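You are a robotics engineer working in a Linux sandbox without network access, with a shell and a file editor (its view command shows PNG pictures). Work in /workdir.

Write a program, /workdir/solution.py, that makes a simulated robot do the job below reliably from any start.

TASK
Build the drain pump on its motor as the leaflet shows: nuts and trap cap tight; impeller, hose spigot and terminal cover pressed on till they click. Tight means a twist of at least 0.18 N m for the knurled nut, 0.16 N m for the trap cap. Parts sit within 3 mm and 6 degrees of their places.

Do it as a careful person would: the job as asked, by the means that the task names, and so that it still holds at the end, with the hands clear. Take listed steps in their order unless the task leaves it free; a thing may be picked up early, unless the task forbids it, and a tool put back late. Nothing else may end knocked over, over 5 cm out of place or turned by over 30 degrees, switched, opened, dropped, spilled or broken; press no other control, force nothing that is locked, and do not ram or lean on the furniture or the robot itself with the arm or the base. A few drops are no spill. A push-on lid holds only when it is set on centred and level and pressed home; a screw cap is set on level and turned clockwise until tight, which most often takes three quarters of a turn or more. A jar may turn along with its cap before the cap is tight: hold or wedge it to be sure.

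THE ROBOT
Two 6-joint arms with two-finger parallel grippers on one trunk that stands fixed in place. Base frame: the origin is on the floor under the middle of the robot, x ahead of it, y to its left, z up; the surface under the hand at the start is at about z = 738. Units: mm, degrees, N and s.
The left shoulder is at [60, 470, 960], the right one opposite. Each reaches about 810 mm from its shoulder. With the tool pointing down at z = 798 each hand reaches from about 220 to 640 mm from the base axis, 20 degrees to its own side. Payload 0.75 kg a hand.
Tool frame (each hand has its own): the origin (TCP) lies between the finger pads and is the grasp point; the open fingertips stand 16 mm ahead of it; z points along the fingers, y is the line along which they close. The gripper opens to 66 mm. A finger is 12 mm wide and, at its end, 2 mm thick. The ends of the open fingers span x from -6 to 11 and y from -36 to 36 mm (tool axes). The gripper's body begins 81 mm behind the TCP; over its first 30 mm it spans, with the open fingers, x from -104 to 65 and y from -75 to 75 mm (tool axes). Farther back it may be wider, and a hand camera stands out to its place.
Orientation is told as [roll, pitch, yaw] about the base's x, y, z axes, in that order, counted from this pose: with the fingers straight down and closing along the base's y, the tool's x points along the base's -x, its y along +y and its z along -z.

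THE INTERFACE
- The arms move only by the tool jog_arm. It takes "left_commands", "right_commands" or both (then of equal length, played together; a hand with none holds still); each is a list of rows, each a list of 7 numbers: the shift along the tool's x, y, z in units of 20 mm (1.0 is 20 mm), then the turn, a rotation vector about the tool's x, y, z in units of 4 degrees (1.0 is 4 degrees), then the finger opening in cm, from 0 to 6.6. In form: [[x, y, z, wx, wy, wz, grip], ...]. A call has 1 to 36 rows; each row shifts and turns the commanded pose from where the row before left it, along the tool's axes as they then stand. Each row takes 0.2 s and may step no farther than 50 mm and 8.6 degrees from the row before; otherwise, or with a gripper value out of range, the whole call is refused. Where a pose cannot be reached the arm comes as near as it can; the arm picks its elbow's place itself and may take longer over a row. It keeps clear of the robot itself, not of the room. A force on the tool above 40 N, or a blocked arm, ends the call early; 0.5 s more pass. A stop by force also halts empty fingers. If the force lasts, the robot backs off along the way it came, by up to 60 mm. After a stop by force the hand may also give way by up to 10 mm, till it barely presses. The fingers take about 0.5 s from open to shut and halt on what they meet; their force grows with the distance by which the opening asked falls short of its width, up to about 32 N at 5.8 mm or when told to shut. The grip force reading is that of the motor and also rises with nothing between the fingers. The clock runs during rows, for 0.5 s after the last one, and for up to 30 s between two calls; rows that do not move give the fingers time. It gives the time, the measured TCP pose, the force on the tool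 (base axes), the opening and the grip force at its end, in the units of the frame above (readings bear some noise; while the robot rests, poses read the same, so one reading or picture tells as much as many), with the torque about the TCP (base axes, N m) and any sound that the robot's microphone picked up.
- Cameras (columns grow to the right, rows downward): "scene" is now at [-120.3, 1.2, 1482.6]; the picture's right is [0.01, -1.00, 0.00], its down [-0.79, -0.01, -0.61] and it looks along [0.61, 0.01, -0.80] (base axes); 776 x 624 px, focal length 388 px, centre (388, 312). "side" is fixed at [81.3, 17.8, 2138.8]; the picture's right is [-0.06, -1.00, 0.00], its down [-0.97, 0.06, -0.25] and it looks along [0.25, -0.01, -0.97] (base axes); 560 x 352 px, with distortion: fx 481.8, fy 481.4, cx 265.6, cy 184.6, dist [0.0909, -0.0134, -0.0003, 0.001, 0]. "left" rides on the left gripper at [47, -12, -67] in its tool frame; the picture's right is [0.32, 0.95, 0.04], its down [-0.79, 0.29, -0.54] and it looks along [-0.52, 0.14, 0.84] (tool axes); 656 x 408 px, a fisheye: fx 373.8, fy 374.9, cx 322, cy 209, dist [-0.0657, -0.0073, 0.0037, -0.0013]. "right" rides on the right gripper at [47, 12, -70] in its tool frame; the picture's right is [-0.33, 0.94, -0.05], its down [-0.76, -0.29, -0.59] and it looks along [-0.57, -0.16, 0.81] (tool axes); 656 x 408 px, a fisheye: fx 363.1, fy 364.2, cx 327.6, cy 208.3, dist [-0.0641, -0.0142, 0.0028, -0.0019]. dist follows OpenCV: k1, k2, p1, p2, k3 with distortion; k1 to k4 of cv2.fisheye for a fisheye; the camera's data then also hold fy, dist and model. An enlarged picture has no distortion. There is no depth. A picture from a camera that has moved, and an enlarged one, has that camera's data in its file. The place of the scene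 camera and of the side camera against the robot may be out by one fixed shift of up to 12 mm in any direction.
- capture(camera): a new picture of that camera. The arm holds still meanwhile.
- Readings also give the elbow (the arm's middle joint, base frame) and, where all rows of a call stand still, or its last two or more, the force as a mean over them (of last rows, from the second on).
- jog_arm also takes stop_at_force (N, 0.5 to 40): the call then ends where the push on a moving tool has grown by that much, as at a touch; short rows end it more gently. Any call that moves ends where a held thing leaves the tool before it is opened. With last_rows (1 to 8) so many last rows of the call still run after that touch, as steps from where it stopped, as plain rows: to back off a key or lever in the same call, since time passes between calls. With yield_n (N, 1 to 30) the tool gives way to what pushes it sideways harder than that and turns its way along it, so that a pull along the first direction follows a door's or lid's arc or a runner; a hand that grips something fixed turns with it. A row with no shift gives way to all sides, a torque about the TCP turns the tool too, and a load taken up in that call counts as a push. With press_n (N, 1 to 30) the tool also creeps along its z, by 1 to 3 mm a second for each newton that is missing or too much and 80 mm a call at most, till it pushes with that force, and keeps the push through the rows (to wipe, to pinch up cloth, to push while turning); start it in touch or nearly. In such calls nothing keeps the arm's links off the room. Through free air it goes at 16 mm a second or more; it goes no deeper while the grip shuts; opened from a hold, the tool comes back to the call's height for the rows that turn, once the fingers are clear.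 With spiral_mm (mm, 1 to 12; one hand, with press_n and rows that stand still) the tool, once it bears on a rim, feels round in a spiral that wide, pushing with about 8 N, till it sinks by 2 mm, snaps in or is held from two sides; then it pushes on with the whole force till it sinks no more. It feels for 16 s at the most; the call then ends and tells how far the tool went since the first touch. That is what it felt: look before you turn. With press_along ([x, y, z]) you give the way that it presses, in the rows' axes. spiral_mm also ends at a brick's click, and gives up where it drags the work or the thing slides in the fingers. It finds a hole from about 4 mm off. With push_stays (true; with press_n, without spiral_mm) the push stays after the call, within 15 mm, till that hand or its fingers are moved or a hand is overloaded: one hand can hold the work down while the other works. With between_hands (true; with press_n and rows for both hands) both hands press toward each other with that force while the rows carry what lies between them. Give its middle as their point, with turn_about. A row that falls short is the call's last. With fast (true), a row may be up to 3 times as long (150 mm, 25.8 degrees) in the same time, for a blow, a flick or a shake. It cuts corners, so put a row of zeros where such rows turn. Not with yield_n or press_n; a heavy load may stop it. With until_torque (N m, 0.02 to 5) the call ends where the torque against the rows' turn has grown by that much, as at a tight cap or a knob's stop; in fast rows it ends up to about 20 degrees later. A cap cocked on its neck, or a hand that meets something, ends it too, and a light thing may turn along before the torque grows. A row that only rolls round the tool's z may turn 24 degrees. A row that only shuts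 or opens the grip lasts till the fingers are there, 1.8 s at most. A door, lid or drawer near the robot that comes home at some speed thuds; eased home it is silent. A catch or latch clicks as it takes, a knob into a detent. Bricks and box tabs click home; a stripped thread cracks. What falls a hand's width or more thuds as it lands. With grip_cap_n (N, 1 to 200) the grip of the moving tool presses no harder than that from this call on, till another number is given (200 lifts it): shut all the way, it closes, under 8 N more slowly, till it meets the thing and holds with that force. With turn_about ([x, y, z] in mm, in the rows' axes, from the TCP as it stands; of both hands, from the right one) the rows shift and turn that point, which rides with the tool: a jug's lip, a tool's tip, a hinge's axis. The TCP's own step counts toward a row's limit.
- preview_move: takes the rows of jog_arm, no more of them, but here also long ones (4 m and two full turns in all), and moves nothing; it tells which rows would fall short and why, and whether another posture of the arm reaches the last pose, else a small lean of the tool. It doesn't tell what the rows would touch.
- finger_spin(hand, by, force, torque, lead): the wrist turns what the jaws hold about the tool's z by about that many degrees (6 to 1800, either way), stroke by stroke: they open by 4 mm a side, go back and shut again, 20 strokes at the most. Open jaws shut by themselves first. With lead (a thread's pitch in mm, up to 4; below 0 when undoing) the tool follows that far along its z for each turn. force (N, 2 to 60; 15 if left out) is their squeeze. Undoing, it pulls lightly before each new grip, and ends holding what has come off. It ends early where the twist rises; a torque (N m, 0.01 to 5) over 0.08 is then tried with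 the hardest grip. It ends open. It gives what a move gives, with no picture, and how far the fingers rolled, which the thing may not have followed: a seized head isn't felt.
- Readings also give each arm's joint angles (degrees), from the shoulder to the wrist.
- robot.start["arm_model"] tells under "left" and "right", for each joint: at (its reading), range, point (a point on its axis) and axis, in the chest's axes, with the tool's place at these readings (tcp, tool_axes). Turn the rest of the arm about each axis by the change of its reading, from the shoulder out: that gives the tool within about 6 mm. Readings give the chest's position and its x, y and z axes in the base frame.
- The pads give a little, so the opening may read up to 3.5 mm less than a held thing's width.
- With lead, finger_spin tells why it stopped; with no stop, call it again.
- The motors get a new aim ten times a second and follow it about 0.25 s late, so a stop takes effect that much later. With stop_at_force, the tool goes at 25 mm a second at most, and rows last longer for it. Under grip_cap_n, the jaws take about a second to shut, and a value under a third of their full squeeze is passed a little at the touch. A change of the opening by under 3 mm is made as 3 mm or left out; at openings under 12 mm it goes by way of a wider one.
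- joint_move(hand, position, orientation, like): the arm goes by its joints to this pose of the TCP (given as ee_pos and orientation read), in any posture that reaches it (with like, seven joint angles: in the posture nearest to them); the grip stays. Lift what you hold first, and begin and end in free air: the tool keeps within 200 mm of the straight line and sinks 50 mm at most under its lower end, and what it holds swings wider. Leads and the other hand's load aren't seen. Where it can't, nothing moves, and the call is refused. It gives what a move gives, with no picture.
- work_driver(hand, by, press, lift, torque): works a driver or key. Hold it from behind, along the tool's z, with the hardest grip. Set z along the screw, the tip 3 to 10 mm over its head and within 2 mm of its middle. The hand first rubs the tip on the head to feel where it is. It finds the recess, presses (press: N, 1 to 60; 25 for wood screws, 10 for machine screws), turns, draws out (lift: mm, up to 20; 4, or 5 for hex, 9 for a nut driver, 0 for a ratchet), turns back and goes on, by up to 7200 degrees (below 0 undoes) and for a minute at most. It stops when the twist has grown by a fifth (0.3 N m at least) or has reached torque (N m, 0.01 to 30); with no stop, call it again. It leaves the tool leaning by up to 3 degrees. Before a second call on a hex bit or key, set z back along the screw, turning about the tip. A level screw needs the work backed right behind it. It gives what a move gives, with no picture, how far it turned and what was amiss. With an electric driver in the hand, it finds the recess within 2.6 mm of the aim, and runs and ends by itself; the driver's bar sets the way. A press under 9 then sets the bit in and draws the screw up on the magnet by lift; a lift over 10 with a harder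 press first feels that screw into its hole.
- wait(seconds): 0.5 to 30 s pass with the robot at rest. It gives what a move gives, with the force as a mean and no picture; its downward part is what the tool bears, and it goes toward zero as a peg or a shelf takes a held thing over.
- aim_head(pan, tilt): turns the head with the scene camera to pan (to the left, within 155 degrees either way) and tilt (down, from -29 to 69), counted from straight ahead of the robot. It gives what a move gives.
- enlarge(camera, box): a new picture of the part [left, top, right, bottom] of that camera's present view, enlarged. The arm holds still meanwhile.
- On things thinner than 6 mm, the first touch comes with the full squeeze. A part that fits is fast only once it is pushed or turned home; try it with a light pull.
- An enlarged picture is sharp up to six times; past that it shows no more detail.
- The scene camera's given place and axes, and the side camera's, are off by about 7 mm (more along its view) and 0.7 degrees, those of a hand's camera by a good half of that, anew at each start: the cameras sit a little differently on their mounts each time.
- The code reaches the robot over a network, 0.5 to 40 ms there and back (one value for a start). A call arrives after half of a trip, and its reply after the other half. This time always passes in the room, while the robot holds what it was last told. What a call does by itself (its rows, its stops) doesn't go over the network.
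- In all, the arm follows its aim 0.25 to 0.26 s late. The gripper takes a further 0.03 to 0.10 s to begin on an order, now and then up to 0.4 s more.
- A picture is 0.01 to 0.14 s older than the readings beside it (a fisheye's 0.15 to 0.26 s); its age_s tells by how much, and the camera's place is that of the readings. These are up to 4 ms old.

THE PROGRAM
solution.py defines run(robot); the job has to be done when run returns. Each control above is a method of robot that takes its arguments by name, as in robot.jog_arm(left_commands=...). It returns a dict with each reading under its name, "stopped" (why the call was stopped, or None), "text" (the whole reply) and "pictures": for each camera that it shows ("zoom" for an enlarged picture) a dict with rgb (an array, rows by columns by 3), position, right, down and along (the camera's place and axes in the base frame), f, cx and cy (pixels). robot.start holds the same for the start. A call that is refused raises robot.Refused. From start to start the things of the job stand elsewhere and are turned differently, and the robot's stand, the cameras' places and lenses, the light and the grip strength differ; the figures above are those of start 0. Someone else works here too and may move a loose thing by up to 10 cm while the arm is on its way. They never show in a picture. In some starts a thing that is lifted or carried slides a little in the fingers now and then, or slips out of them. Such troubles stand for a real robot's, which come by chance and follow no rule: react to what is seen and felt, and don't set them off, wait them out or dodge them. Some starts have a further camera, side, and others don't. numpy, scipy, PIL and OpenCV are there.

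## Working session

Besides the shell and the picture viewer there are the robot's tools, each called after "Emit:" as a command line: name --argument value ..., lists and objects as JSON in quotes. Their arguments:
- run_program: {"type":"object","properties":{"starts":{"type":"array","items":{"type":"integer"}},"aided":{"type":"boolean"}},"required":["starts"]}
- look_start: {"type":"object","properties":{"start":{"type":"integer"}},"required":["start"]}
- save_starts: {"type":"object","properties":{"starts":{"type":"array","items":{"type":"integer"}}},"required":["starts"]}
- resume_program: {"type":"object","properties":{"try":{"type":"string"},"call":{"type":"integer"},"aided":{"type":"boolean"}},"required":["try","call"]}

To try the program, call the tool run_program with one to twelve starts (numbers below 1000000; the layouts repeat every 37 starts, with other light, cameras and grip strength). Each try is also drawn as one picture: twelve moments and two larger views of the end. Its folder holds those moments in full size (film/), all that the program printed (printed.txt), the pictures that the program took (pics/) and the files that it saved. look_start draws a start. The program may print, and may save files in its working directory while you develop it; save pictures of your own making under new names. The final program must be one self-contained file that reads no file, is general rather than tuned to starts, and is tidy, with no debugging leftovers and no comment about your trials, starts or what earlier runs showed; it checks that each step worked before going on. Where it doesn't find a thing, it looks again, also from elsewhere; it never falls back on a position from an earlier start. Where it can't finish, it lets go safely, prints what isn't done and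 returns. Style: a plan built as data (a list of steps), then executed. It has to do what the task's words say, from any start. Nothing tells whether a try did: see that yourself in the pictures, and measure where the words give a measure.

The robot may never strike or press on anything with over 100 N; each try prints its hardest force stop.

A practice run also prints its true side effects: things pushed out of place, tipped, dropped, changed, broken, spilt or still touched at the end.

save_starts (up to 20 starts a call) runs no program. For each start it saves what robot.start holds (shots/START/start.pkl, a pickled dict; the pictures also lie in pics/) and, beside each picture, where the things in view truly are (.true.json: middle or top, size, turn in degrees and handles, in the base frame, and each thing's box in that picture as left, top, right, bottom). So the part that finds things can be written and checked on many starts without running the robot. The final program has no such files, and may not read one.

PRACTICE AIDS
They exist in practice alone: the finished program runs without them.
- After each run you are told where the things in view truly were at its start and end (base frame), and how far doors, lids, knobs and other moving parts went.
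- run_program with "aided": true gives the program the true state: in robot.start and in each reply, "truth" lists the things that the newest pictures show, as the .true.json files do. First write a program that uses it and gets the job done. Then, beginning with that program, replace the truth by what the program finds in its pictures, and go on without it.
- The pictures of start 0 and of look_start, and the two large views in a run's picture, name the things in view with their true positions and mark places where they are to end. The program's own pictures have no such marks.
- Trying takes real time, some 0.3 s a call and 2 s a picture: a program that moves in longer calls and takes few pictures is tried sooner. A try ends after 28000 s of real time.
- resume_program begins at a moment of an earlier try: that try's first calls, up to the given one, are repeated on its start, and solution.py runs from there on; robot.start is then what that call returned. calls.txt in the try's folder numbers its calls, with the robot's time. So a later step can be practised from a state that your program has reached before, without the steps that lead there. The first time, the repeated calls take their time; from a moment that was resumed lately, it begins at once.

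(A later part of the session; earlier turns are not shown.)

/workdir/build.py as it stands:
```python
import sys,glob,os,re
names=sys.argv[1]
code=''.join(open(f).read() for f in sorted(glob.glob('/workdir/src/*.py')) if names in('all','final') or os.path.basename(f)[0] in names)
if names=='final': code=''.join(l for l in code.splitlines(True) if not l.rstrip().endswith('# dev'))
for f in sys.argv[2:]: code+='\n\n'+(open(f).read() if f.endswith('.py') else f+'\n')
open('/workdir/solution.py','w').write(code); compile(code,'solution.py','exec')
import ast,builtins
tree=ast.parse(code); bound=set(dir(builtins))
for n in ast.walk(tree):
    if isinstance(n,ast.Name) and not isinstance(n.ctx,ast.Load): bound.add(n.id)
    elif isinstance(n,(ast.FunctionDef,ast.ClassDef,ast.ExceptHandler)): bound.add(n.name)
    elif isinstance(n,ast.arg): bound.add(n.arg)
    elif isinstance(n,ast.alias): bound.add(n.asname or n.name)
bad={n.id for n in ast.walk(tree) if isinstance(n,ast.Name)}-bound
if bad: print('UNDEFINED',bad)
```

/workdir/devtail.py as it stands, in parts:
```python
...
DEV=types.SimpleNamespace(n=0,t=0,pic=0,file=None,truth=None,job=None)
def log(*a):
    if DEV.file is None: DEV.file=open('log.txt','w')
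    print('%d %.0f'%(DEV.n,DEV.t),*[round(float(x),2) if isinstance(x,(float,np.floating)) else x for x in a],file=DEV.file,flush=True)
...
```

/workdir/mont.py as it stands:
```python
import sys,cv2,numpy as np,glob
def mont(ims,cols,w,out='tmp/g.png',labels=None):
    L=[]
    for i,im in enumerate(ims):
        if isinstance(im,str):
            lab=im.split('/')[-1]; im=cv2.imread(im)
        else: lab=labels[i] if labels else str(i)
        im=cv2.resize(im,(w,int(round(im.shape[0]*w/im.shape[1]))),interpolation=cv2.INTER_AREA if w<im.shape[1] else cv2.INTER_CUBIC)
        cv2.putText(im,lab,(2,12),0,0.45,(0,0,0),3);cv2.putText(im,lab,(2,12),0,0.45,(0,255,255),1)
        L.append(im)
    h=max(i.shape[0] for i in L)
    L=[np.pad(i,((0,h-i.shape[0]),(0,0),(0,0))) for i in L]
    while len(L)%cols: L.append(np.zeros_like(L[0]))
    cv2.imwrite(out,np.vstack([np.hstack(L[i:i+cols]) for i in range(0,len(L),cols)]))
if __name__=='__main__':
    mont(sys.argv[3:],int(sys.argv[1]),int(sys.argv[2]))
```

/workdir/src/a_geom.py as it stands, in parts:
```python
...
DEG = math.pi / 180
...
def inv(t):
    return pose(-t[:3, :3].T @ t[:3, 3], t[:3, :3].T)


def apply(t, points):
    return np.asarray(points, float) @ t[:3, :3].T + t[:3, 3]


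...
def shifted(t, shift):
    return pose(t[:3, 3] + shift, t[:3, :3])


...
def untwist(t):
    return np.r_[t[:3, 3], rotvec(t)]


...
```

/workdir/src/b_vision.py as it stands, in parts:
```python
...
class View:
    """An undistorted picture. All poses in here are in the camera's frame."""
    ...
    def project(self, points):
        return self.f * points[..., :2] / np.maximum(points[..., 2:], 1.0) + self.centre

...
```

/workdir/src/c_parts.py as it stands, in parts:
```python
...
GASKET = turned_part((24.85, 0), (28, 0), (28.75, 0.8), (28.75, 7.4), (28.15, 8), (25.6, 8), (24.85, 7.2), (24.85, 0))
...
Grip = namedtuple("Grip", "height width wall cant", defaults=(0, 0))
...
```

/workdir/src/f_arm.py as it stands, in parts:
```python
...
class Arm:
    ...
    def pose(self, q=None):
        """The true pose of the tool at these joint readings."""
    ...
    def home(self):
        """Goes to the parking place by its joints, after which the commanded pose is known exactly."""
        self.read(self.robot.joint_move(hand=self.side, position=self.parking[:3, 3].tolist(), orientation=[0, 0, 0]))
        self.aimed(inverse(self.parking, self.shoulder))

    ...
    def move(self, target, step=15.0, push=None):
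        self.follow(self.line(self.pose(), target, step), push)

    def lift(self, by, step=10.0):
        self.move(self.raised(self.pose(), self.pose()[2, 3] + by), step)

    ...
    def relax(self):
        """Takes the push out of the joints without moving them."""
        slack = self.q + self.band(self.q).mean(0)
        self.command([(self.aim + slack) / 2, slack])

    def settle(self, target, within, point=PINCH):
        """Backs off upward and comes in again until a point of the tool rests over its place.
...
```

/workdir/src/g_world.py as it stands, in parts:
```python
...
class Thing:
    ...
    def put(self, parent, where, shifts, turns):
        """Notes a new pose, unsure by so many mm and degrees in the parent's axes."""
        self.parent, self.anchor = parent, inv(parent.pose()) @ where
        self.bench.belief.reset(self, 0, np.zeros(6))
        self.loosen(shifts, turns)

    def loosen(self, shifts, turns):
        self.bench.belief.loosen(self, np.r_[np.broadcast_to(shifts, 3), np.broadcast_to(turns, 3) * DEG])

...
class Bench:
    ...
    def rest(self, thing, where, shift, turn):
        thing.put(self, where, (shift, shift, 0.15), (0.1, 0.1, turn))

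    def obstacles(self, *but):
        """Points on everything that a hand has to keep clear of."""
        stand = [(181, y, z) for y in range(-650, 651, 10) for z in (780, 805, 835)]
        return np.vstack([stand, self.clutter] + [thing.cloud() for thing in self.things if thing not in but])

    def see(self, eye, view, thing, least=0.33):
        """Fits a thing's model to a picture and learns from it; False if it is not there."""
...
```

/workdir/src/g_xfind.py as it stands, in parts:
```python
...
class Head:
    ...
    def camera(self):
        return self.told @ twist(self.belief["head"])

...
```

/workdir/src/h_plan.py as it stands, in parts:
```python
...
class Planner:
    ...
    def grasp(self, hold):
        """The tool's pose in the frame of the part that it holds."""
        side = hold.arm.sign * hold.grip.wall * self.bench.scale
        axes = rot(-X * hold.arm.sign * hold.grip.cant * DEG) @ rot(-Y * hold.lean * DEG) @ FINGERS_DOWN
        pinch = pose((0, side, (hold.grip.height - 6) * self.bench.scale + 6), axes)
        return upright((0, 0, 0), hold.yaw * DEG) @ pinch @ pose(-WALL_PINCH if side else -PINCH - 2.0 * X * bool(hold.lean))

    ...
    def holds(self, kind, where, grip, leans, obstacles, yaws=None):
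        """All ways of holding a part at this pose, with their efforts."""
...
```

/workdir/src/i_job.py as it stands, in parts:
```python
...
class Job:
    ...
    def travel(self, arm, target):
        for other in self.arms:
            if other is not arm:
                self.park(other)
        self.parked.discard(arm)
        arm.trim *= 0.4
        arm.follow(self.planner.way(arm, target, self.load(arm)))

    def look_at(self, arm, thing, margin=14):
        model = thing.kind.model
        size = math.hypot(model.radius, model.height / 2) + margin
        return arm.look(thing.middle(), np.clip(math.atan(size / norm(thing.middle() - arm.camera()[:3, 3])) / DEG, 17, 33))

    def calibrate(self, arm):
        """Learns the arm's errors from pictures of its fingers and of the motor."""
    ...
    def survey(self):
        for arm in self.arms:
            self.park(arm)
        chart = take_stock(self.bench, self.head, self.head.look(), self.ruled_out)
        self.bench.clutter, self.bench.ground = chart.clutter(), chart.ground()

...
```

View /workdir/tmp/g.png

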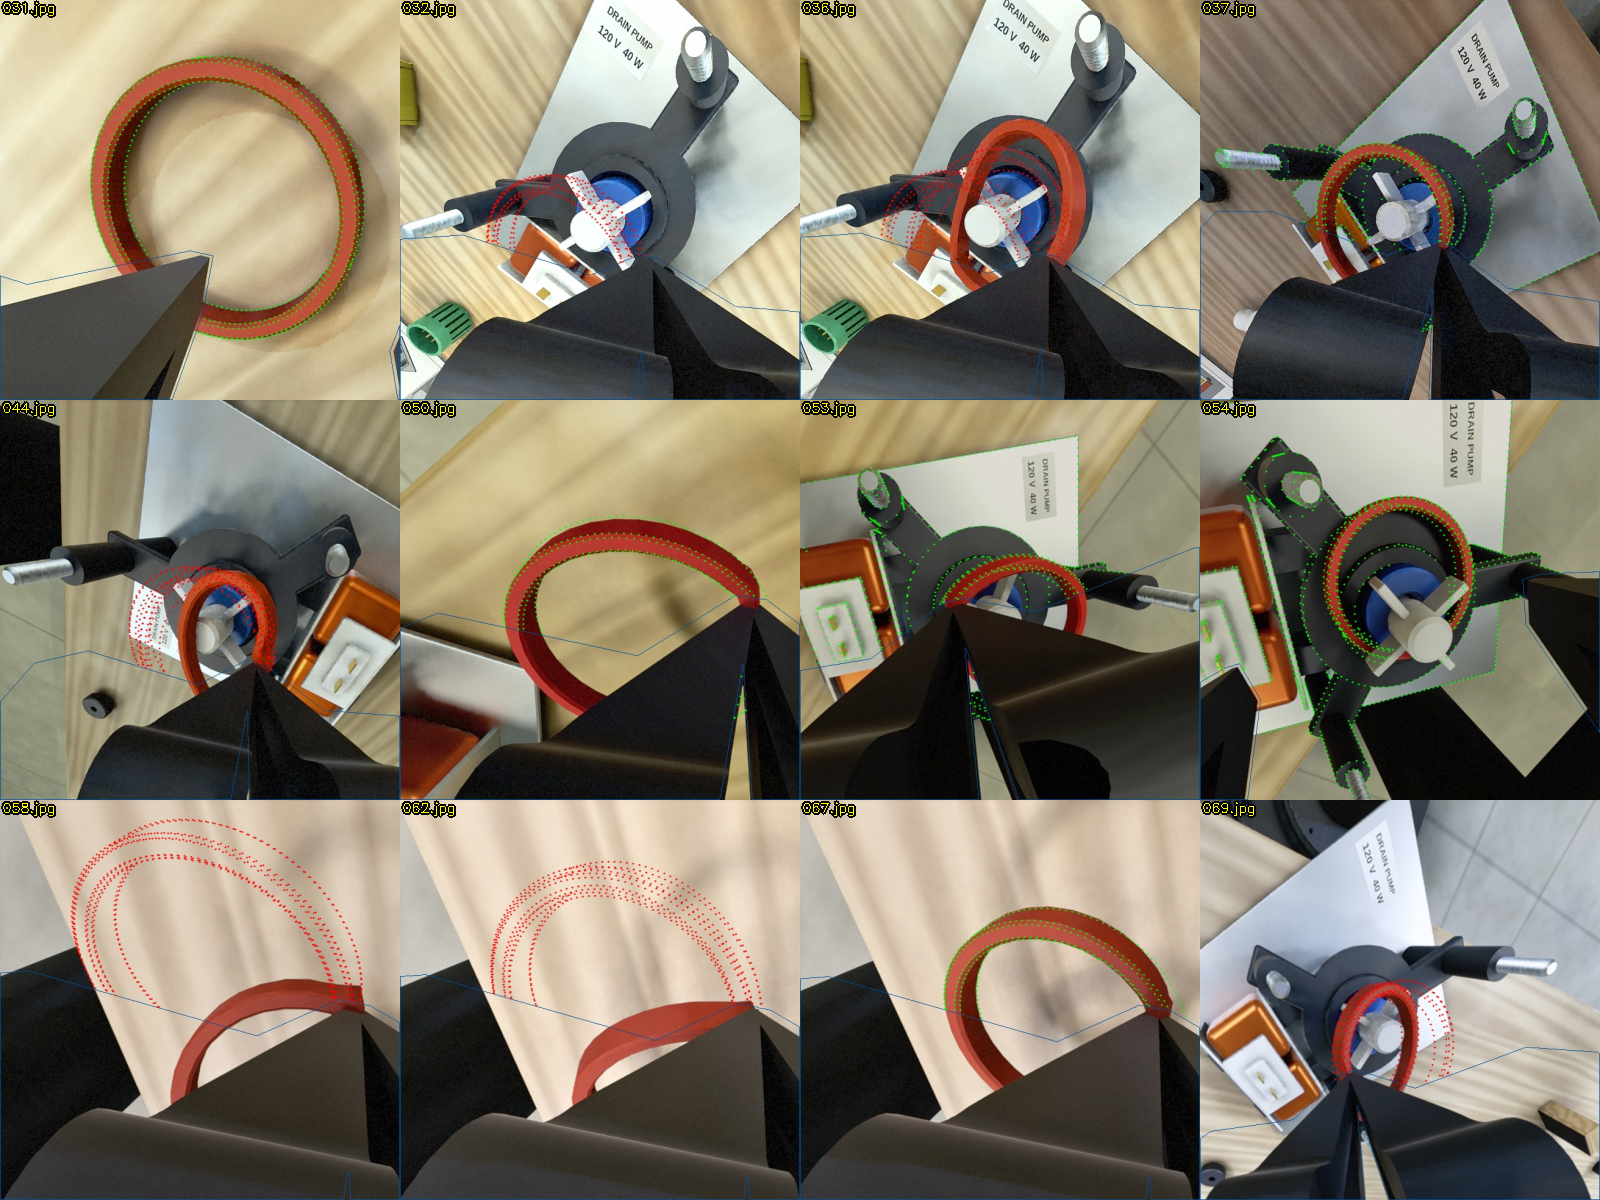

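```bash
cd /workdir && cat > exp7.py <<'E'
def experiment(robot):
    job=Job(robot)
    for arm in job.arms:
        arm.home(); job.parked.add(arm)
    job.survey(); arm=job.arms[0]; job.calibrate(arm)
    thing=next(t for t in job.bench.things if t.kind.model is GASKET)
    for cant,h,close in ((15,5,3.0),(15,5,2.0),(15,5,1.0),(8,5,2.0),(8,4,2.0),(15,4,2.0)):
        grip=Grip(h,4,26.8,cant)
        H=job.planner.holds(thing.kind,thing.pose(),grip,(0,15),job.bench.obstacles(thing)); H={h:e for h,e in H.items() if h.arm is arm}
        hold=min(H,key=H.get); grasp=job.planner.grasp(hold)
        job.travel(arm,shifted(thing.pose()@grasp,36*Z)); arm.grip(34)
        thing.loosen((4,4,0),0)
        job.bench.see(arm,job.look_at(arm,thing),thing)
        target=thing.pose()@grasp; where=thing.pose(); arm.opening=20
        arm.settle(shifted(target,20*Z),1.0); arm.move(target,6.0)
        arm.grip(close,200)
        log('EXP',cant,h,close,'at',untwist(inv(target)@arm.pose())[:3],'w',arm.width,arm.reply['left_finger_force'],'scale',job.bench.scale)
        thing.put(arm,thing.pose(),3,8)
        arm.lift(50)
        view=job.look_at(arm,thing,14)
        job.bench.see(arm,view,thing); log('EXP  axis',DEV.pic,(inv(target@inv(grasp))@thing.pose())[:3,2]/DEG, apply(inv(arm.pose()@inv(grasp)),thing.pose()[:3,3]),arm.width)
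        arm.move(target,4.0); arm.relax(); arm.grip(12); job.bench.rest(thing,where,3,3); arm.lift(30)
E
python build.py all devtail.py exp7.py "run=guarded(spied(experiment))"
```

```text
(no output)
```

Emit:
run_program --starts '[2,19]' --aided true

```text
start 2: the program ran to its end; ended at 171 s after 116 calls; force stops 0; side effects: none; picture: runs/041_start2/film.png
truly, at the start (base frame, mm): pump motor middle [366.0, -43.0, 806.0], turned 87.0 degrees; magnet rotor middle [317.0, 391.0, 778.0], turned 15.0 degrees; shaft seal middle [345.0, -280.0, 752.0]; gasket ring middle [475.0, 308.0, 747.0]; pump housing middle [489.0, 125.0, 785.0], turned 82.0 degrees; check valve middle [366.0, 96.0, 758.0], turned -90.0 degrees; coin strainer middle [572.0, -119.0, 765.0], turned -45.0 degrees; impeller middle [342.0, -441.0, 755.0], turned 41.0 degrees; knurled nut middle [451.0, 443.0, 752.0], turned 34.0 degrees; knurled nut middle [403.0, 191.0, 752.0], turned 102.0 degrees; knurled nut middle [231.0, -289.0, 752.0], turned -34.0 degrees; hose spigot middle [244.0, -339.0, 761.0], turned -176.0 degrees; trap cap middle [558.0, -414.0, 759.0], turned 13.0 degrees; terminal cover middle [417.0, -258.0, 754.0], turned 31.0 degrees; rotor block middle [331.0, 216.0, 754.0], turned -129.0 degrees
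truly, at the end (base frame, mm): pump motor middle [366.0, -43.0, 806.0], turned 87.0 degrees; magnet rotor middle [317.0, 391.0, 778.0], turned 15.0 degrees; shaft seal middle [345.0, -280.0, 752.0]; gasket ring middle [491.0, 332.0, 747.0]; pump housing middle [489.0, 125.0, 785.0], turned 82.0 degrees; check valve middle [366.0, 96.0, 758.0], turned -90.0 degrees; coin strainer middle [572.0, -119.0, 765.0], turned -45.0 degrees; impeller middle [342.0, -441.0, 755.0], turned 41.0 degrees; knurled nut middle [451.0, 443.0, 752.0], turned 34.0 degrees; knurled nut middle [403.0, 191.0, 752.0], turned 102.0 degrees; knurled nut middle [231.0, -289.0, 752.0], turned -34.0 degrees; hose spigot middle [244.0, -339.0, 761.0], turned -176.0 degrees; trap cap middle [558.0, -414.0, 759.0], turned 13.0 degrees; terminal cover middle [417.0, -258.0, 754.0], turned 31.0 degrees; rotor block middle [331.0, 216.0, 754.0], turned -129.0 degrees; grease can middle [779.0, 403.0, 819.0], turned -130.0 degrees

start 19: the program ran to its end; ended at 165 s after 115 calls; force stops 0; side effects: none; picture: runs/041_start19/film.png
truly, at the start (base frame, mm): pump motor middle [560.0, 68.0, 784.0], turned 44.0 degrees; magnet rotor middle [351.0, -122.0, 761.0], turned 150.0 degrees; shaft seal middle [416.0, -233.0, 738.0]; gasket ring middle [400.0, 375.0, 734.0]; pump housing middle [652.0, 287.0, 766.0], turned 53.0 degrees; check valve middle [321.0, -388.0, 743.0], turned -172.0 degrees; coin strainer middle [633.0, -419.0, 749.0], turned -57.0 degrees; impeller middle [449.0, 498.0, 741.0], turned 126.0 degrees; knurled nut middle [412.0, -22.0, 738.0], turned -128.0 degrees; knurled nut middle [356.0, -290.0, 738.0], turned -99.0 degrees; knurled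 nut middle [513.0, -211.0, 738.0], turned -50.0 degrees; hose spigot middle [535.0, -148.0, 746.0], turned 67.0 degrees; trap cap middle [511.0, 443.0, 744.0], turned -89.0 degrees; terminal cover middle [460.0, -203.0, 740.0], turned 161.0 degrees; rotor block middle [428.0, 196.0, 759.0], turned -120.0 degrees
truly, at the end (base frame, mm): pump motor middle [560.0, 68.0, 784.0], turned 44.0 degrees; magnet rotor middle [351.0, -122.0, 761.0], turned 150.0 degrees; shaft seal middle [416.0, -233.0, 738.0]; gasket ring middle [362.0, 398.0, 734.0]; pump housing middle [652.0, 287.0, 766.0], turned 53.0 degrees; check valve middle [321.0, -388.0, 743.0], turned -172.0 degrees; coin strainer middle [633.0, -419.0, 749.0], turned -57.0 degrees; impeller middle [449.0, 498.0, 741.0], turned 126.0 degrees; knurled nut middle [412.0, -22.0, 738.0], turned -128.0 degrees; knurled nut middle [356.0, -290.0, 738.0], turned -99.0 degrees; knurled nut middle [513.0, -211.0, 738.0], turned -50.0 degrees; hose spigot middle [535.0, -148.0, 746.0], turned 67.0 degrees; trap cap middle [511.0, 443.0, 744.0], turned -89.0 degrees; terminal cover middle [460.0, -203.0, 740.0], turned 161.0 degrees; rotor block middle [428.0, 196.0, 759.0], turned -120.0 degrees
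```

```bash
cd /workdir && grep -h -E "EXP|Trace|Error|Trouble|gasket.*Arm" runs/041_start*/log.txt | cut -c1-150| tr -s ' '; python mont.py 6 260 $(for s in 2 19; do for i in 09 11 13 15 17 19; do echo runs/041_start$s/v/0$i.jpg; done; done)
```

```text
38 62 EXP 15 5 3.0 at [-0.76 0.43 0.57] w 2.7 1.2 scale 0.94
41 65 see 9 gasket ring ok 0.67 571 [ 0.2 -0.7 -6.9 -1.3 -2.8 -0. ] range 5.58 Arm 111
41 65 EXP axis 9 [-2.54 1.29 57.23] [-1.76 0.02 -3.08] 2.3
52 80 EXP 15 5 2.0 at [0.32 0.45 1.24] w 0.0 0.0 scale 0.94
55 82 see 11 gasket ring ok 0.36 720 [-9. 9. -8.8 13.6 -8.2 0. ] range 1.59 Arm 110
55 82 EXP axis 11 [ -7.64 -13.29 55.21] [-8.47 8.43 -5.5 ] 1.9
66 97 EXP 15 5 1.0 at [0.28 0.25 0.55] w 0.0 29.1 scale 0.94
69 99 see 13 gasket ring ok 0.57 646 [ -5.5 -0.4 -10.6 7.6 -3.3 0.1] range 7.07 Arm 111
69 99 EXP axis 13 [-2.99 -7.49 56.73] [-5.88 0.95 -5.63] 0.0
80 120 EXP 8 5 2.0 at [ 0.27 0.4 -0.09] w 2.3 1.1 scale 0.94
83 122 see 15 gasket ring ok 0.68 568 [ 0.4 2.1 -8.7 1.1 -4.1 -0.1] range 6.24 Arm 109
83 122 EXP axis 15 [-3.9 -1.31 57.15] [ 0.06 3.02 -5.16] 2.3
94 137 EXP 8 4 2.0 at [ 0.05 0.43 -0.34] w 1.5 0.0 scale 0.94
97 140 see 17 gasket ring ok 0.56 503 [ 1.1 -2.4 -8.5 4.9 -0.7 0.1] range 8.37 Arm 109
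97 140 EXP axis 17 [-0.59 -4.89 57.08] [ 0.52 -0.64 -4.39] 2.3
108 156 EXP 15 4 2.0 at [ 0.63 -0.76 0.75] w 0.0 0.0 scale 0.94
111 158 see 19 gasket ring ok 0.34 654 [ -3.5 5.8 -12. -0.4 -20. 0.1] range 6.34 Arm 110
111 158 EXP axis 19 [-19.01 0.29 54.05] [-3.53 7.41 -7.11] 1.9
38 64 EXP 15 5 3.0 at [ 0.22 0.35 -0.13] w 2.4 0.7 scale 1.08
41 67 see 9 gasket ring ok 0.7 681 [ 1.8 3.5 -14. 9.6 -16.6 -0. ] range 11.09 Arm 98
41 67 EXP axis 9 [-16.35 -9.22 54.13] [ 1.97 5.91 -9.13] 2.2
52 83 EXP 15 5 2.0 at [-0.28 0.5 0.47] w 2.7 0.6 scale 1.08
55 86 see 11 gasket ring NO 0.04 756 [-1.2 6. -3.8 -4.5 3.5 -0.1] range -0.06 Arm 97
55 86 EXP axis 11 [ 0.03 -0.24 57.3 ] [-0.57 0.31 0.57] 2.0
66 100 EXP 15 5 1.0 at [-0.47 0.04 -1.64] w 0.0 25.6 scale 1.08
69 103 see 13 gasket ring NO 0.01 673 [-1.5 0.7 0.1 1.3 0.3 0. ] range -0.3 Arm 98
69 103 EXP axis 13 [-0.28 -0.32 57.29] [-0.67 0.23 -1.57] 0.0
80 119 EXP 8 5 2.0 at [ 0.18 0.67 -1.54] w 1.9 0.6 scale 1.08
83 122 see 15 gasket ring NO 0.01 632 [ 5.8 2.2 -4.2 -4.8 -12.7 0. ] range 2.74 Arm 96
83 122 EXP axis 15 [-0.19 0.11 57.3 ] [-0.76 -0.48 -1.38] 1.9
94 137 EXP 8 4 2.0 at [-0.35 0.25 0.56] w 2.0 1.5 scale 1.08
97 139 see 17 gasket ring ok 0.68 620 [ 0.5 1.1 -6.1 -0.1 -3. -0.2] range 5.2 Arm 93
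97 139 EXP axis 17 [-3.13 -0.06 57.21] [ 0.18 2.51 -3.52] 2.0
109 161 EXP 15 4 2.0 at [-1.36 2.19 -1.56] w 2.4 0.5 scale 1.08
112 164 see 19 gasket ring NO 0.0 649 [ 5.5 4. -0.3 -9.6 3.5 -0. ] range -1.97 Arm 97
112 164 EXP axis 19 [-0.4 -0.18 57.29] [-2.94 -0.6 -0.91] 2.0
```

View /workdir/tmp/g.png

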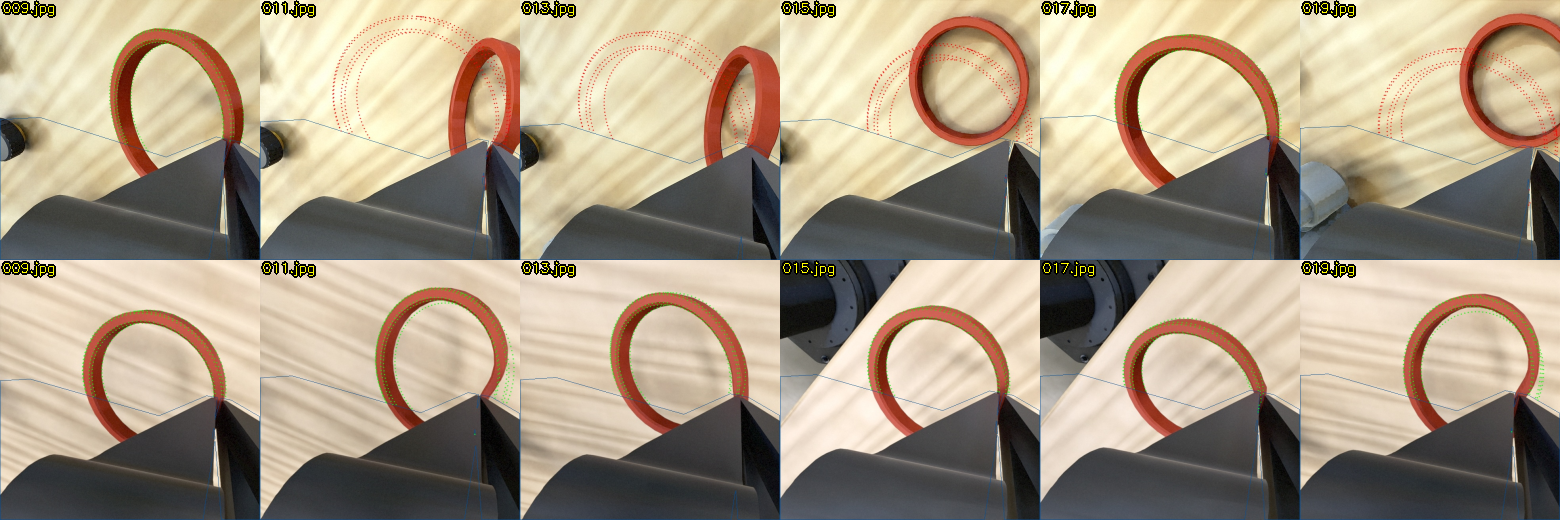

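```bash
cd /workdir && cat > exp7.py <<'E'
def experiment(robot):
    job=Job(robot)
    for arm in job.arms:
        arm.home(); job.parked.add(arm)
    job.survey(); arm=job.arms[0]; job.calibrate(arm)
    thing=next(t for t in job.bench.things if t.kind.model is GASKET)
    for mode,d in (('out',3),('out',5),('out',8),('in',3),('in',6),('in',9),('wall',0),('wall',8),('wall',8)):
        s=job.bench.scale
        grip=Grip(4,4,26.8,d) if mode=='wall' else Grip(7,50)
        H=job.planner.holds(thing.kind,thing.pose(),grip,(0,15),job.bench.obstacles(thing)); H={h:e for h,e in H.items() if h.arm is arm}
        hold=min(H,key=H.get); grasp=job.planner.grasp(hold)
        if mode=='wall': grasp=shifted(grasp,-2.5*Z)
        o0,o1={'out':(66,57.5*s-d),'in':(28,49.7*s-11+d),'wall':(13,2.5)}[mode]
        job.travel(arm,shifted(thing.pose()@grasp,36*Z)); arm.grip(max(o0,34))
        thing.loosen((4,4,0),0)
        job.bench.see(arm,job.look_at(arm,thing),thing)
        target=thing.pose()@grasp; where=thing.pose(); arm.opening=o0
        arm.settle(shifted(target,14*Z),0.8); arm.move(target,4.0)
        arm.grip(o1,5); arm.grip(o1,5)
        log('EXP',mode,d,'at',untwist(inv(target)@arm.pose())[:3],'w',arm.width,o1,arm.reply['left_finger_force'],'scale',job.bench.scale,job.bench.top)
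        thing.put(arm,thing.pose(),3,8)
        arm.lift(60); p=arm.pose(); arm.move(shifted(p,(-60,80,40)),36); arm.move(p,36)
        view=job.look_at(arm,thing,14)
        job.bench.see(arm,view,thing); log('EXP  axis',DEV.pic,(inv(target@inv(grasp))@thing.pose())[:3,2]/DEG, apply(inv(arm.pose()@inv(grasp)),thing.pose()[:3,3]),arm.width)
        arm.move(target,4.0); arm.relax(); arm.grip(o0); job.bench.rest(thing,where,3,3); arm.lift(30)
E
python build.py all devtail.py exp7.py "run=guarded(spied(experiment))"
```

```text
(no output)
```

Emit:
run_program --starts '[2,19]' --aided true

```text
start 2: the program ran to its end; ended at 267 s after 186 calls; force stops 0; side effects: none; picture: runs/042_start2/film.png
truly, at the start (base frame, mm): pump motor middle [366.0, -43.0, 806.0], turned 87.0 degrees; magnet rotor middle [317.0, 391.0, 778.0], turned 15.0 degrees; shaft seal middle [345.0, -280.0, 752.0]; gasket ring middle [475.0, 308.0, 747.0]; pump housing middle [489.0, 125.0, 785.0], turned 82.0 degrees; check valve middle [366.0, 96.0, 758.0], turned -90.0 degrees; coin strainer middle [572.0, -119.0, 765.0], turned -45.0 degrees; impeller middle [342.0, -441.0, 755.0], turned 41.0 degrees; knurled nut middle [451.0, 443.0, 752.0], turned 34.0 degrees; knurled nut middle [403.0, 191.0, 752.0], turned 102.0 degrees; knurled nut middle [231.0, -289.0, 752.0], turned -34.0 degrees; hose spigot middle [244.0, -339.0, 761.0], turned -176.0 degrees; trap cap middle [558.0, -414.0, 759.0], turned 13.0 degrees; terminal cover middle [417.0, -258.0, 754.0], turned 31.0 degrees; rotor block middle [331.0, 216.0, 754.0], turned -129.0 degrees
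truly, at the end (base frame, mm): pump motor middle [366.0, -43.0, 806.0], turned 87.0 degrees; magnet rotor middle [317.0, 391.0, 778.0], turned 15.0 degrees; shaft seal middle [345.0, -280.0, 752.0]; gasket ring middle [452.0, 346.0, 747.0]; pump housing middle [541.0, 180.0, 785.0], turned 80.0 degrees; check valve middle [366.0, 96.0, 758.0], turned -90.0 degrees; coin strainer middle [572.0, -119.0, 765.0], turned -45.0 degrees; impeller middle [342.0, -441.0, 755.0], turned 41.0 degrees; knurled nut middle [451.0, 443.0, 752.0], turned 34.0 degrees; knurled nut middle [403.0, 191.0, 752.0], turned 102.0 degrees; knurled nut middle [231.0, -289.0, 752.0], turned -34.0 degrees; hose spigot middle [244.0, -339.0, 761.0], turned -176.0 degrees; trap cap middle [558.0, -414.0, 759.0], turned 13.0 degrees; terminal cover middle [417.0, -258.0, 754.0], turned 31.0 degrees; rotor block middle [331.0, 216.0, 754.0], turned -129.0 degrees; grease can middle [779.0, 403.0, 819.0], turned -130.0 degrees

start 19: the program ran to its end; ended at 252 s after 187 calls; force stops 0; side effects: dp gasket on the floor; picture: runs/042_start19/film.png
truly, at the start (base frame, mm): pump motor middle [560.0, 68.0, 784.0], turned 44.0 degrees; magnet rotor middle [351.0, -122.0, 761.0], turned 150.0 degrees; shaft seal middle [416.0, -233.0, 738.0]; gasket ring middle [400.0, 375.0, 734.0]; pump housing middle [652.0, 287.0, 766.0], turned 53.0 degrees; check valve middle [321.0, -388.0, 743.0], turned -172.0 degrees; coin strainer middle [633.0, -419.0, 749.0], turned -57.0 degrees; impeller middle [449.0, 498.0, 741.0], turned 126.0 degrees; knurled nut middle [412.0, -22.0, 738.0], turned -128.0 degrees; knurled nut middle [356.0, -290.0, 738.0], turned -99.0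 degrees; knurled nut middle [513.0, -211.0, 738.0], turned -50.0 degrees; hose spigot middle [535.0, -148.0, 746.0], turned 67.0 degrees; trap cap middle [511.0, 443.0, 744.0], turned -89.0 degrees; terminal cover middle [460.0, -203.0, 740.0], turned 161.0 degrees; rotor block middle [428.0, 196.0, 759.0], turned -120.0 degrees
truly, at the end (base frame, mm): pump motor middle [560.0, 68.0, 784.0], turned 44.0 degrees; magnet rotor middle [351.0, -122.0, 761.0], turned 150.0 degrees; shaft seal middle [416.0, -233.0, 738.0]; gasket ring middle [303.0, 479.0, -6.0]; pump housing middle [652.0, 287.0, 766.0], turned 53.0 degrees; check valve middle [321.0, -388.0, 743.0], turned -172.0 degrees; coin strainer middle [633.0, -419.0, 749.0], turned -57.0 degrees; impeller middle [449.0, 498.0, 741.0], turned 126.0 degrees; knurled nut middle [412.0, -22.0, 738.0], turned -128.0 degrees; knurled nut middle [356.0, -290.0, 738.0], turned -99.0 degrees; knurled nut middle [513.0, -211.0, 738.0], turned -50.0 degrees; hose spigot middle [535.0, -148.0, 746.0], turned 67.0 degrees; trap cap middle [511.0, 443.0, 744.0], turned -89.0 degrees; terminal cover middle [460.0, -203.0, 740.0], turned 161.0 degrees; rotor block middle [428.0, 196.0, 759.0], turned -120.0 degrees
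```

```bash
cd /workdir && grep -h -E "EXP|Trace|Error|Trouble|!" runs/042_start{2,19}/log.txt | cut -c1-150| tr -s ' '; python mont.py 9 200 $(for s in 2 19; do for i in 09 11 13 15 17 19 21 23 25; do ls runs/042_start$s/v/0$i.jpg; done; done)
```

```text
39 66 EXP out 3 at [1.22 0.14 1.6 ] w 60.5 59.25 0.0 scale 1.08 743.64
44 73 EXP axis 9 [-4.22 6.25 56.8 ] [ 1.15 -1.65 -2.88] 58.5
56 89 EXP out 5 at [ 0.82 -0.1 1.76] w 55.6 57.29 0.0 scale 1.08 743.46
61 94 EXP axis 11 [-0.7 13.41 55.7 ] [-0.59 -0.33 -3.38] 55.6
73 110 EXP out 8 at [0.76 0.56 1.85] w 52.7 54.3 0.5 scale 1.08 743.42
78 115 EXP axis 13 [-0. -0.02 57.3 ] [ 0.14 -0.92 1.85] 52.7
91 134 EXP in 3 at [-0.89 -0.07 -0.71] w 45.2 45.87 0.0 scale 1.08 743.42
96 139 EXP axis 15 [-0.21 0.03 57.3 ] [-0.65 0.76 -0.7 ] 46.1
108 158 EXP in 6 at [-0.46 0.05 -1.3 ] w 47.4 48.87 0.1 scale 1.08 743.42
113 164 EXP axis 17 [-0.06 -0.25 57.3 ] [-0.43 0.33 -1.3 ] 48.3
125 185 EXP in 9 at [-0.18 0.47 -1.4 ] w 51.9 51.87 0.1 scale 1.08 743.42
130 191 EXP axis 19 [-0.3 0.22 57.29] [-0.53 -0.17 -1.4 ] 52.4
142 208 EXP wall 0 at [ 0.4 0.34 -1.1 ] w 1.5 2.5 0.1 scale 1.08 743.42
147 213 EXP axis 21 [-0.32 0.36 57.29] [-0.19 -0.3 -1.06] 2.0
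160 232 EXP wall 8 at [0.33 1.5 0.08] w 3.2 2.5 0.1 scale 1.08 743.42
165 238 EXP axis 23 [-0.3 -0.06 57.29] [-1.16 -0.97 0.34] 3.2
177 254 EXP wall 8 at [-2.17 2.52 -0.66] w 2.0 2.5 0.0 scale 1.08 743.42
182 260 EXP axis 25 [-0.46 0.17 57.29] [-3.38 0.6 -0.23] 2.0
39 63 EXP out 3 at [0.11 0.79 1.32] w 50.9 50.92 0.1 scale 0.94 734.47
42 67 ! jog_arm {'heard': 'thud'}
44 68 EXP axis 9 [ 0.39 0.15 57.29] [ 0.31 -0.75 1.33] 50.9
57 87 EXP out 5 at [0.66 1.13 1.35] w 47.9 48.97 0.1 scale 0.94 734.47
62 92 EXP axis 11 [ 0.33 0.02 57.29] [ 0.95 -0.9 1.35] 47.9
74 109 EXP out 8 at [-0.74 0.63 0.87] w 44.8 45.97 0.1 scale 0.94 734.47
79 114 EXP axis 13 [-0.05 -0.09 57.3 ] [-0.57 -0.73 0.87] 44.8
91 130 EXP in 3 at [-0.47 1.7 0.63] w 39.1 38.65 0.0 scale 0.94 734.47
96 135 EXP axis 15 [ 0.19 -0.22 57.3 ] [ 0.01 -1.8 0.64] 39.1
108 150 EXP in 6 at [0.53 0.93 0.55] w 42.2 41.65 0.0 scale 0.94 734.47
113 156 EXP axis 17 [ 0.08 -0.15 57.3 ] [ 0.86 -0.68 0.55] 42.2
125 171 EXP in 9 at [0.76 0.76 1.15] w 44.8 44.65 0.0 scale 0.94 734.47
130 176 EXP axis 19 [ 0.05 -0.06 57.3 ] [ 0.98 -0.51 1.15] 44.8
142 192 EXP wall 0 at [0.51 0.06 1.05] w 1.9 2.5 0.1 scale 0.94 734.47
147 198 EXP axis 21 [ 0.08 -0.18 57.3 ] [0.42 0.06 1.04] 1.9
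161 219 EXP wall 8 at [ 1.53 -1.29 1.81] w 1.9 2.5 0.1 scale 0.94 734.47
166 224 EXP axis 23 [ 0.16 -0.05 57.3 ] [ 2.19 -0.58 1.48] 1.9
178 240 EXP wall 8 at [ 0.65 -0.22 1.47] w 2.3 2.5 0.1 scale 0.94 734.47
183 245 EXP axis 25 [ 0.15 -0.06 57.3 ] [ 0.73 -0.32 1.34] 2.3
```

View /workdir/tmp/g.png

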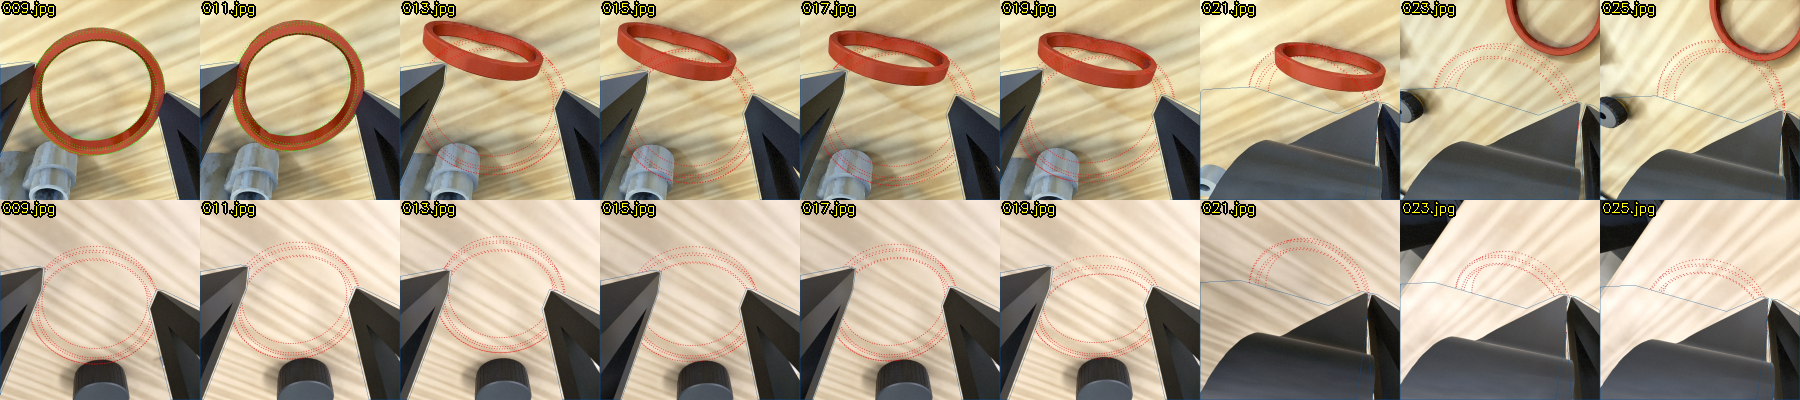

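```bash
cd /workdir && cat > exp7.py <<'E'
def side(job,point,half=26):
    r=job.robot; v=View(r.capture(camera='scene')['pictures']['scene']); u,w=v.project(apply(inv(job.head.camera()),point))
    im=r.enlarge(camera='scene',box=[int(u-half),int(w-half),int(u+half),int(w+half)])['pictures']['zoom']['rgb']
    cv2.imwrite('v/s%03d.jpg'%DEV.pic,(255*(im[:,:,::-1]/255.)**.6).astype(np.uint8))
def experiment(robot):
    job=Job(robot)
    for arm in job.arms:
        arm.home(); job.parked.add(arm)
    job.survey(); arm=job.arms[0]; job.calibrate(arm)
    thing=next(t for t in job.bench.things if t.kind.model is GASKET)
    for mode,d in (('in',5),('in',8),('in',11),('wall',0),('wall',0),('wall',8),('wall',8)):
        s=job.bench.scale
        grip=Grip(4,4,26.8,d) if mode=='wall' else Grip(5,50)
        H=job.planner.holds(thing.kind,shifted(thing.pose(),2*Z),grip,(0,15),job.bench.obstacles(thing)); H={h:e for h,e in H.items() if h.arm is arm}
        hold=min(H,key=H.get); grasp=job.planner.grasp(hold)
        if mode=='wall': grasp=shifted(grasp,-3*Z)
        o0,o1={'out':(66,57.5*s-d),'in':(28,49.7*s-11+d),'wall':(13,2.5)}[mode]
        job.travel(arm,shifted(thing.pose()@grasp,36*Z)); arm.grip(max(o0,34))
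        thing.loosen((8,8,0),0)
        assert job.bench.see(arm,job.look_at(arm,thing),thing)
        target=thing.pose()@grasp; where=thing.pose(); arm.opening=o0
        arm.settle(shifted(target,14*Z),0.8); arm.move(target,4.0)
        arm.grip(o1,5); arm.grip(o1,5)
        log('EXP',mode,d,'at',untwist(inv(target)@arm.pose())[:3],'w',arm.width,o1,arm.reply['left_finger_force'],'scale',job.bench.scale,job.bench.top)
        thing.put(arm,thing.pose(),3,8)
        arm.lift(25); p=arm.pose(); arm.move(shifted(p,(0,60,0)),30); arm.move(p,30); robot.wait(seconds=8)
        view=job.look_at(arm,thing,14)
        job.bench.see(arm,view,thing); log('EXP  axis',DEV.pic,(inv(target@inv(grasp))@thing.pose())[:3,2]/DEG, apply(inv(arm.pose()@inv(grasp)),thing.pose()[:3,3]),arm.width)
        side(job,arm.pose()[:3,3]-10*Z)
        arm.move(target,4.0); arm.relax(); arm.grip(o0); job.bench.rest(thing,where,3,3); arm.lift(30)
E
python build.py all devtail.py exp7.py "run=guarded(spied(experiment))"
```

```text
(no output)
```

Emit:
run_program --starts '[2,19]' --aided true

```text
start 2: the program ran to its end; ended at 150 s after 95 calls; force stops 0; side effects: none; picture: runs/043_start2/film.png
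truly, at the start (base frame, mm): pump motor middle [366.0, -43.0, 806.0], turned 87.0 degrees; magnet rotor middle [317.0, 391.0, 778.0], turned 15.0 degrees; shaft seal middle [345.0, -280.0, 752.0]; gasket ring middle [475.0, 308.0, 747.0]; pump housing middle [489.0, 125.0, 785.0], turned 82.0 degrees; check valve middle [366.0, 96.0, 758.0], turned -90.0 degrees; coin strainer middle [572.0, -119.0, 765.0], turned -45.0 degrees; impeller middle [342.0, -441.0, 755.0], turned 41.0 degrees; knurled nut middle [451.0, 443.0, 752.0], turned 34.0 degrees; knurled nut middle [403.0, 191.0, 752.0], turned 102.0 degrees; knurled nut middle [231.0, -289.0, 752.0], turned -34.0 degrees; hose spigot middle [244.0, -339.0, 761.0], turned -176.0 degrees; trap cap middle [558.0, -414.0, 759.0], turned 13.0 degrees; terminal cover middle [417.0, -258.0, 754.0], turned 31.0 degrees; rotor block middle [331.0, 216.0, 754.0], turned -129.0 degrees
truly, at the end (base frame, mm): pump motor middle [366.0, -43.0, 806.0], turned 87.0 degrees; magnet rotor middle [317.0, 391.0, 778.0], turned 15.0 degrees; shaft seal middle [345.0, -280.0, 752.0]; gasket ring middle [469.0, 332.0, 747.0]; pump housing middle [489.0, 125.0, 785.0], turned 82.0 degrees; check valve middle [366.0, 96.0, 758.0], turned -90.0 degrees; coin strainer middle [572.0, -119.0, 765.0], turned -45.0 degrees; impeller middle [342.0, -441.0, 755.0], turned 41.0 degrees; knurled nut middle [451.0, 443.0, 752.0], turned 34.0 degrees; knurled nut middle [403.0, 191.0, 752.0], turned 102.0 degrees; knurled nut middle [231.0, -289.0, 752.0], turned -34.0 degrees; hose spigot middle [244.0, -339.0, 761.0], turned -176.0 degrees; trap cap middle [558.0, -414.0, 759.0], turned 13.0 degrees; terminal cover middle [417.0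, -258.0, 754.0], turned 31.0 degrees; rotor block middle [331.0, 216.0, 754.0], turned -129.0 degrees; grease can middle [779.0, 403.0, 819.0], turned -130.0 degrees
EXC AssertionError()

start 19: the program ran to its end; ended at 252 s after 173 calls; force stops 0; side effects: dp gasket is still touched; picture: runs/043_start19/film.png
truly, at the start (base frame, mm): pump motor middle [560.0, 68.0, 784.0], turned 44.0 degrees; magnet rotor middle [351.0, -122.0, 761.0], turned 150.0 degrees; shaft seal middle [416.0, -233.0, 738.0]; gasket ring middle [400.0, 375.0, 734.0]; pump housing middle [652.0, 287.0, 766.0], turned 53.0 degrees; check valve middle [321.0, -388.0, 743.0], turned -172.0 degrees; coin strainer middle [633.0, -419.0, 749.0], turned -57.0 degrees; impeller middle [449.0, 498.0, 741.0], turned 126.0 degrees; knurled nut middle [412.0, -22.0, 738.0], turned -128.0 degrees; knurled nut middle [356.0, -290.0, 738.0], turned -99.0 degrees; knurled nut middle [513.0, -211.0, 738.0], turned -50.0 degrees; hose spigot middle [535.0, -148.0, 746.0], turned 67.0 degrees; trap cap middle [511.0, 443.0, 744.0], turned -89.0 degrees; terminal cover middle [460.0, -203.0, 740.0], turned 161.0 degrees; rotor block middle [428.0, 196.0, 759.0], turned -120.0 degrees
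truly, at the end (base frame, mm): pump motor middle [560.0, 68.0, 784.0], turned 44.0 degrees; magnet rotor middle [351.0, -122.0, 761.0], turned 150.0 degrees; shaft seal middle [416.0, -233.0, 738.0]; gasket ring middle [364.0, 402.0, 754.0]; pump housing middle [652.0, 287.0, 766.0], turned 53.0 degrees; check valve middle [321.0, -388.0, 743.0], turned -172.0 degrees; coin strainer middle [633.0, -419.0, 749.0], turned -57.0 degrees; impeller middle [449.0, 498.0, 741.0], turned 126.0 degrees; knurled nut middle [412.0, -22.0, 738.0], turned -128.0 degrees; knurled nut middle [356.0, -290.0, 738.0], turned -99.0 degrees; knurled nut middle [513.0, -211.0, 738.0], turned -50.0 degrees; hose spigot middle [535.0, -148.0, 746.0], turned 67.0 degrees; trap cap middle [511.0, 443.0, 744.0], turned -89.0 degrees; terminal cover middle [460.0, -203.0, 740.0], turned 161.0 degrees; rotor block middle [428.0, 196.0, 759.0], turned -120.0 degrees
```

```bash
cd /workdir && grep -h -E "EXP|Trace|Error|Trouble|!" runs/043_start{2,19}/log.txt | cut -c1-150| tr -s ' '; python mont.py 7 230 $(for s in 2 19; do for p in "" s; do for i in 09 11 13 15 17 19 21; do ls runs/043_start$s/v/${p}0$i.jpg; done; done; done)
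```

```text
39 66 EXP in 5 at [-0.35 1.01 -0.26] w 47.9 47.78 0.0 scale 1.08 743.52
45 79 EXP axis 9 [-0.46 0.11 57.29] [-0.95 -0.43 -0.26] 47.9
59 95 EXP in 8 at [ 1.78 -1.16 1.15] w 50.8 50.83 0.1 scale 1.08 743.66
65 108 EXP axis 11 [ 0.02 0.35 57.29] [ 2.18 -0.46 1.17] 51.0
79 123 EXP in 11 at [ 0.58 -0.09 0.68] w 53.9 53.82 0.1 scale 1.08 743.7
85 136 EXP axis 13 [-0.17 -0.16 57.3 ] [ 0.45 -0.32 0.68] 53.9
95 150 Traceback (most recent call last):
AssertionError
39 63 EXP in 5 at [0.8 1.44 1.67] w 40.7 40.66 0.1 scale 0.94 734.97
45 75 EXP axis 9 [ 0.74 0.1 57.29] [ 1.19 -1.2 1.67] 41.0
60 96 EXP in 8 at [-0.02 -0.29 0.88] w 44.1 43.7 0.1 scale 0.94 733.75
66 109 EXP axis 11 [ 0.24 -0.47 57.29] [-0.11 0.27 0.88] 44.1
80 124 EXP in 11 at [-0.62 0.35 0.28] w 46.4 46.74 0.0 scale 0.94 733.01
86 136 EXP axis 13 [ 0.35 -0.14 57.29] [-0.63 -0.29 0.28] 46.4
100 151 EXP wall 0 at [ 0.42 -0.28 1.11] w 2.7 2.5 0.3 scale 0.94 732.38
106 164 EXP axis 15 [ 0.92 -4.88 57.08] [-1.93 2.09 -3.84] 2.7
120 179 EXP wall 0 at [0.47 0.52 1.18] w 3.0 2.5 0.0 scale 0.94 731.97
126 192 EXP axis 17 [-1.7 -3.95 57.13] [-1.53 2.14 -3.47] 3.0
141 207 EXP wall 8 at [ 0.09 -0.34 0.08] w 2.3 2.5 2.4 scale 0.94 731.84
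147 220 EXP axis 19 [-0.13 4.14 57.15] [-1.52 1.97 -4.07] 2.3
161 234 EXP wall 8 at [-1.23 1.02 -0.12] w 2.3 2.5 0.9 scale 0.94 731.06
167 247 EXP axis 21 [ -6.52 -11.2 55.81] [-0.47 4.31 -5.91] 2.7ls: cannot access 'runs/043_start2/v/015.jpg': No such file or directory
ls: cannot access 'runs/043_start2/v/017.jpg': No such file or directory
ls: cannot access 'runs/043_start2/v/019.jpg': No such file or directory
ls: cannot access 'runs/043_start2/v/021.jpg': No such file or directory
ls: cannot access 'runs/043_start2/v/s015.jpg': No such file or directory
ls: cannot access 'runs/043_start2/v/s017.jpg': No such file or directory
ls: cannot access 'runs/043_start2/v/s019.jpg': No such file or directory
ls: cannot access 'runs/043_start2/v/s021.jpg': No such file or directory
```

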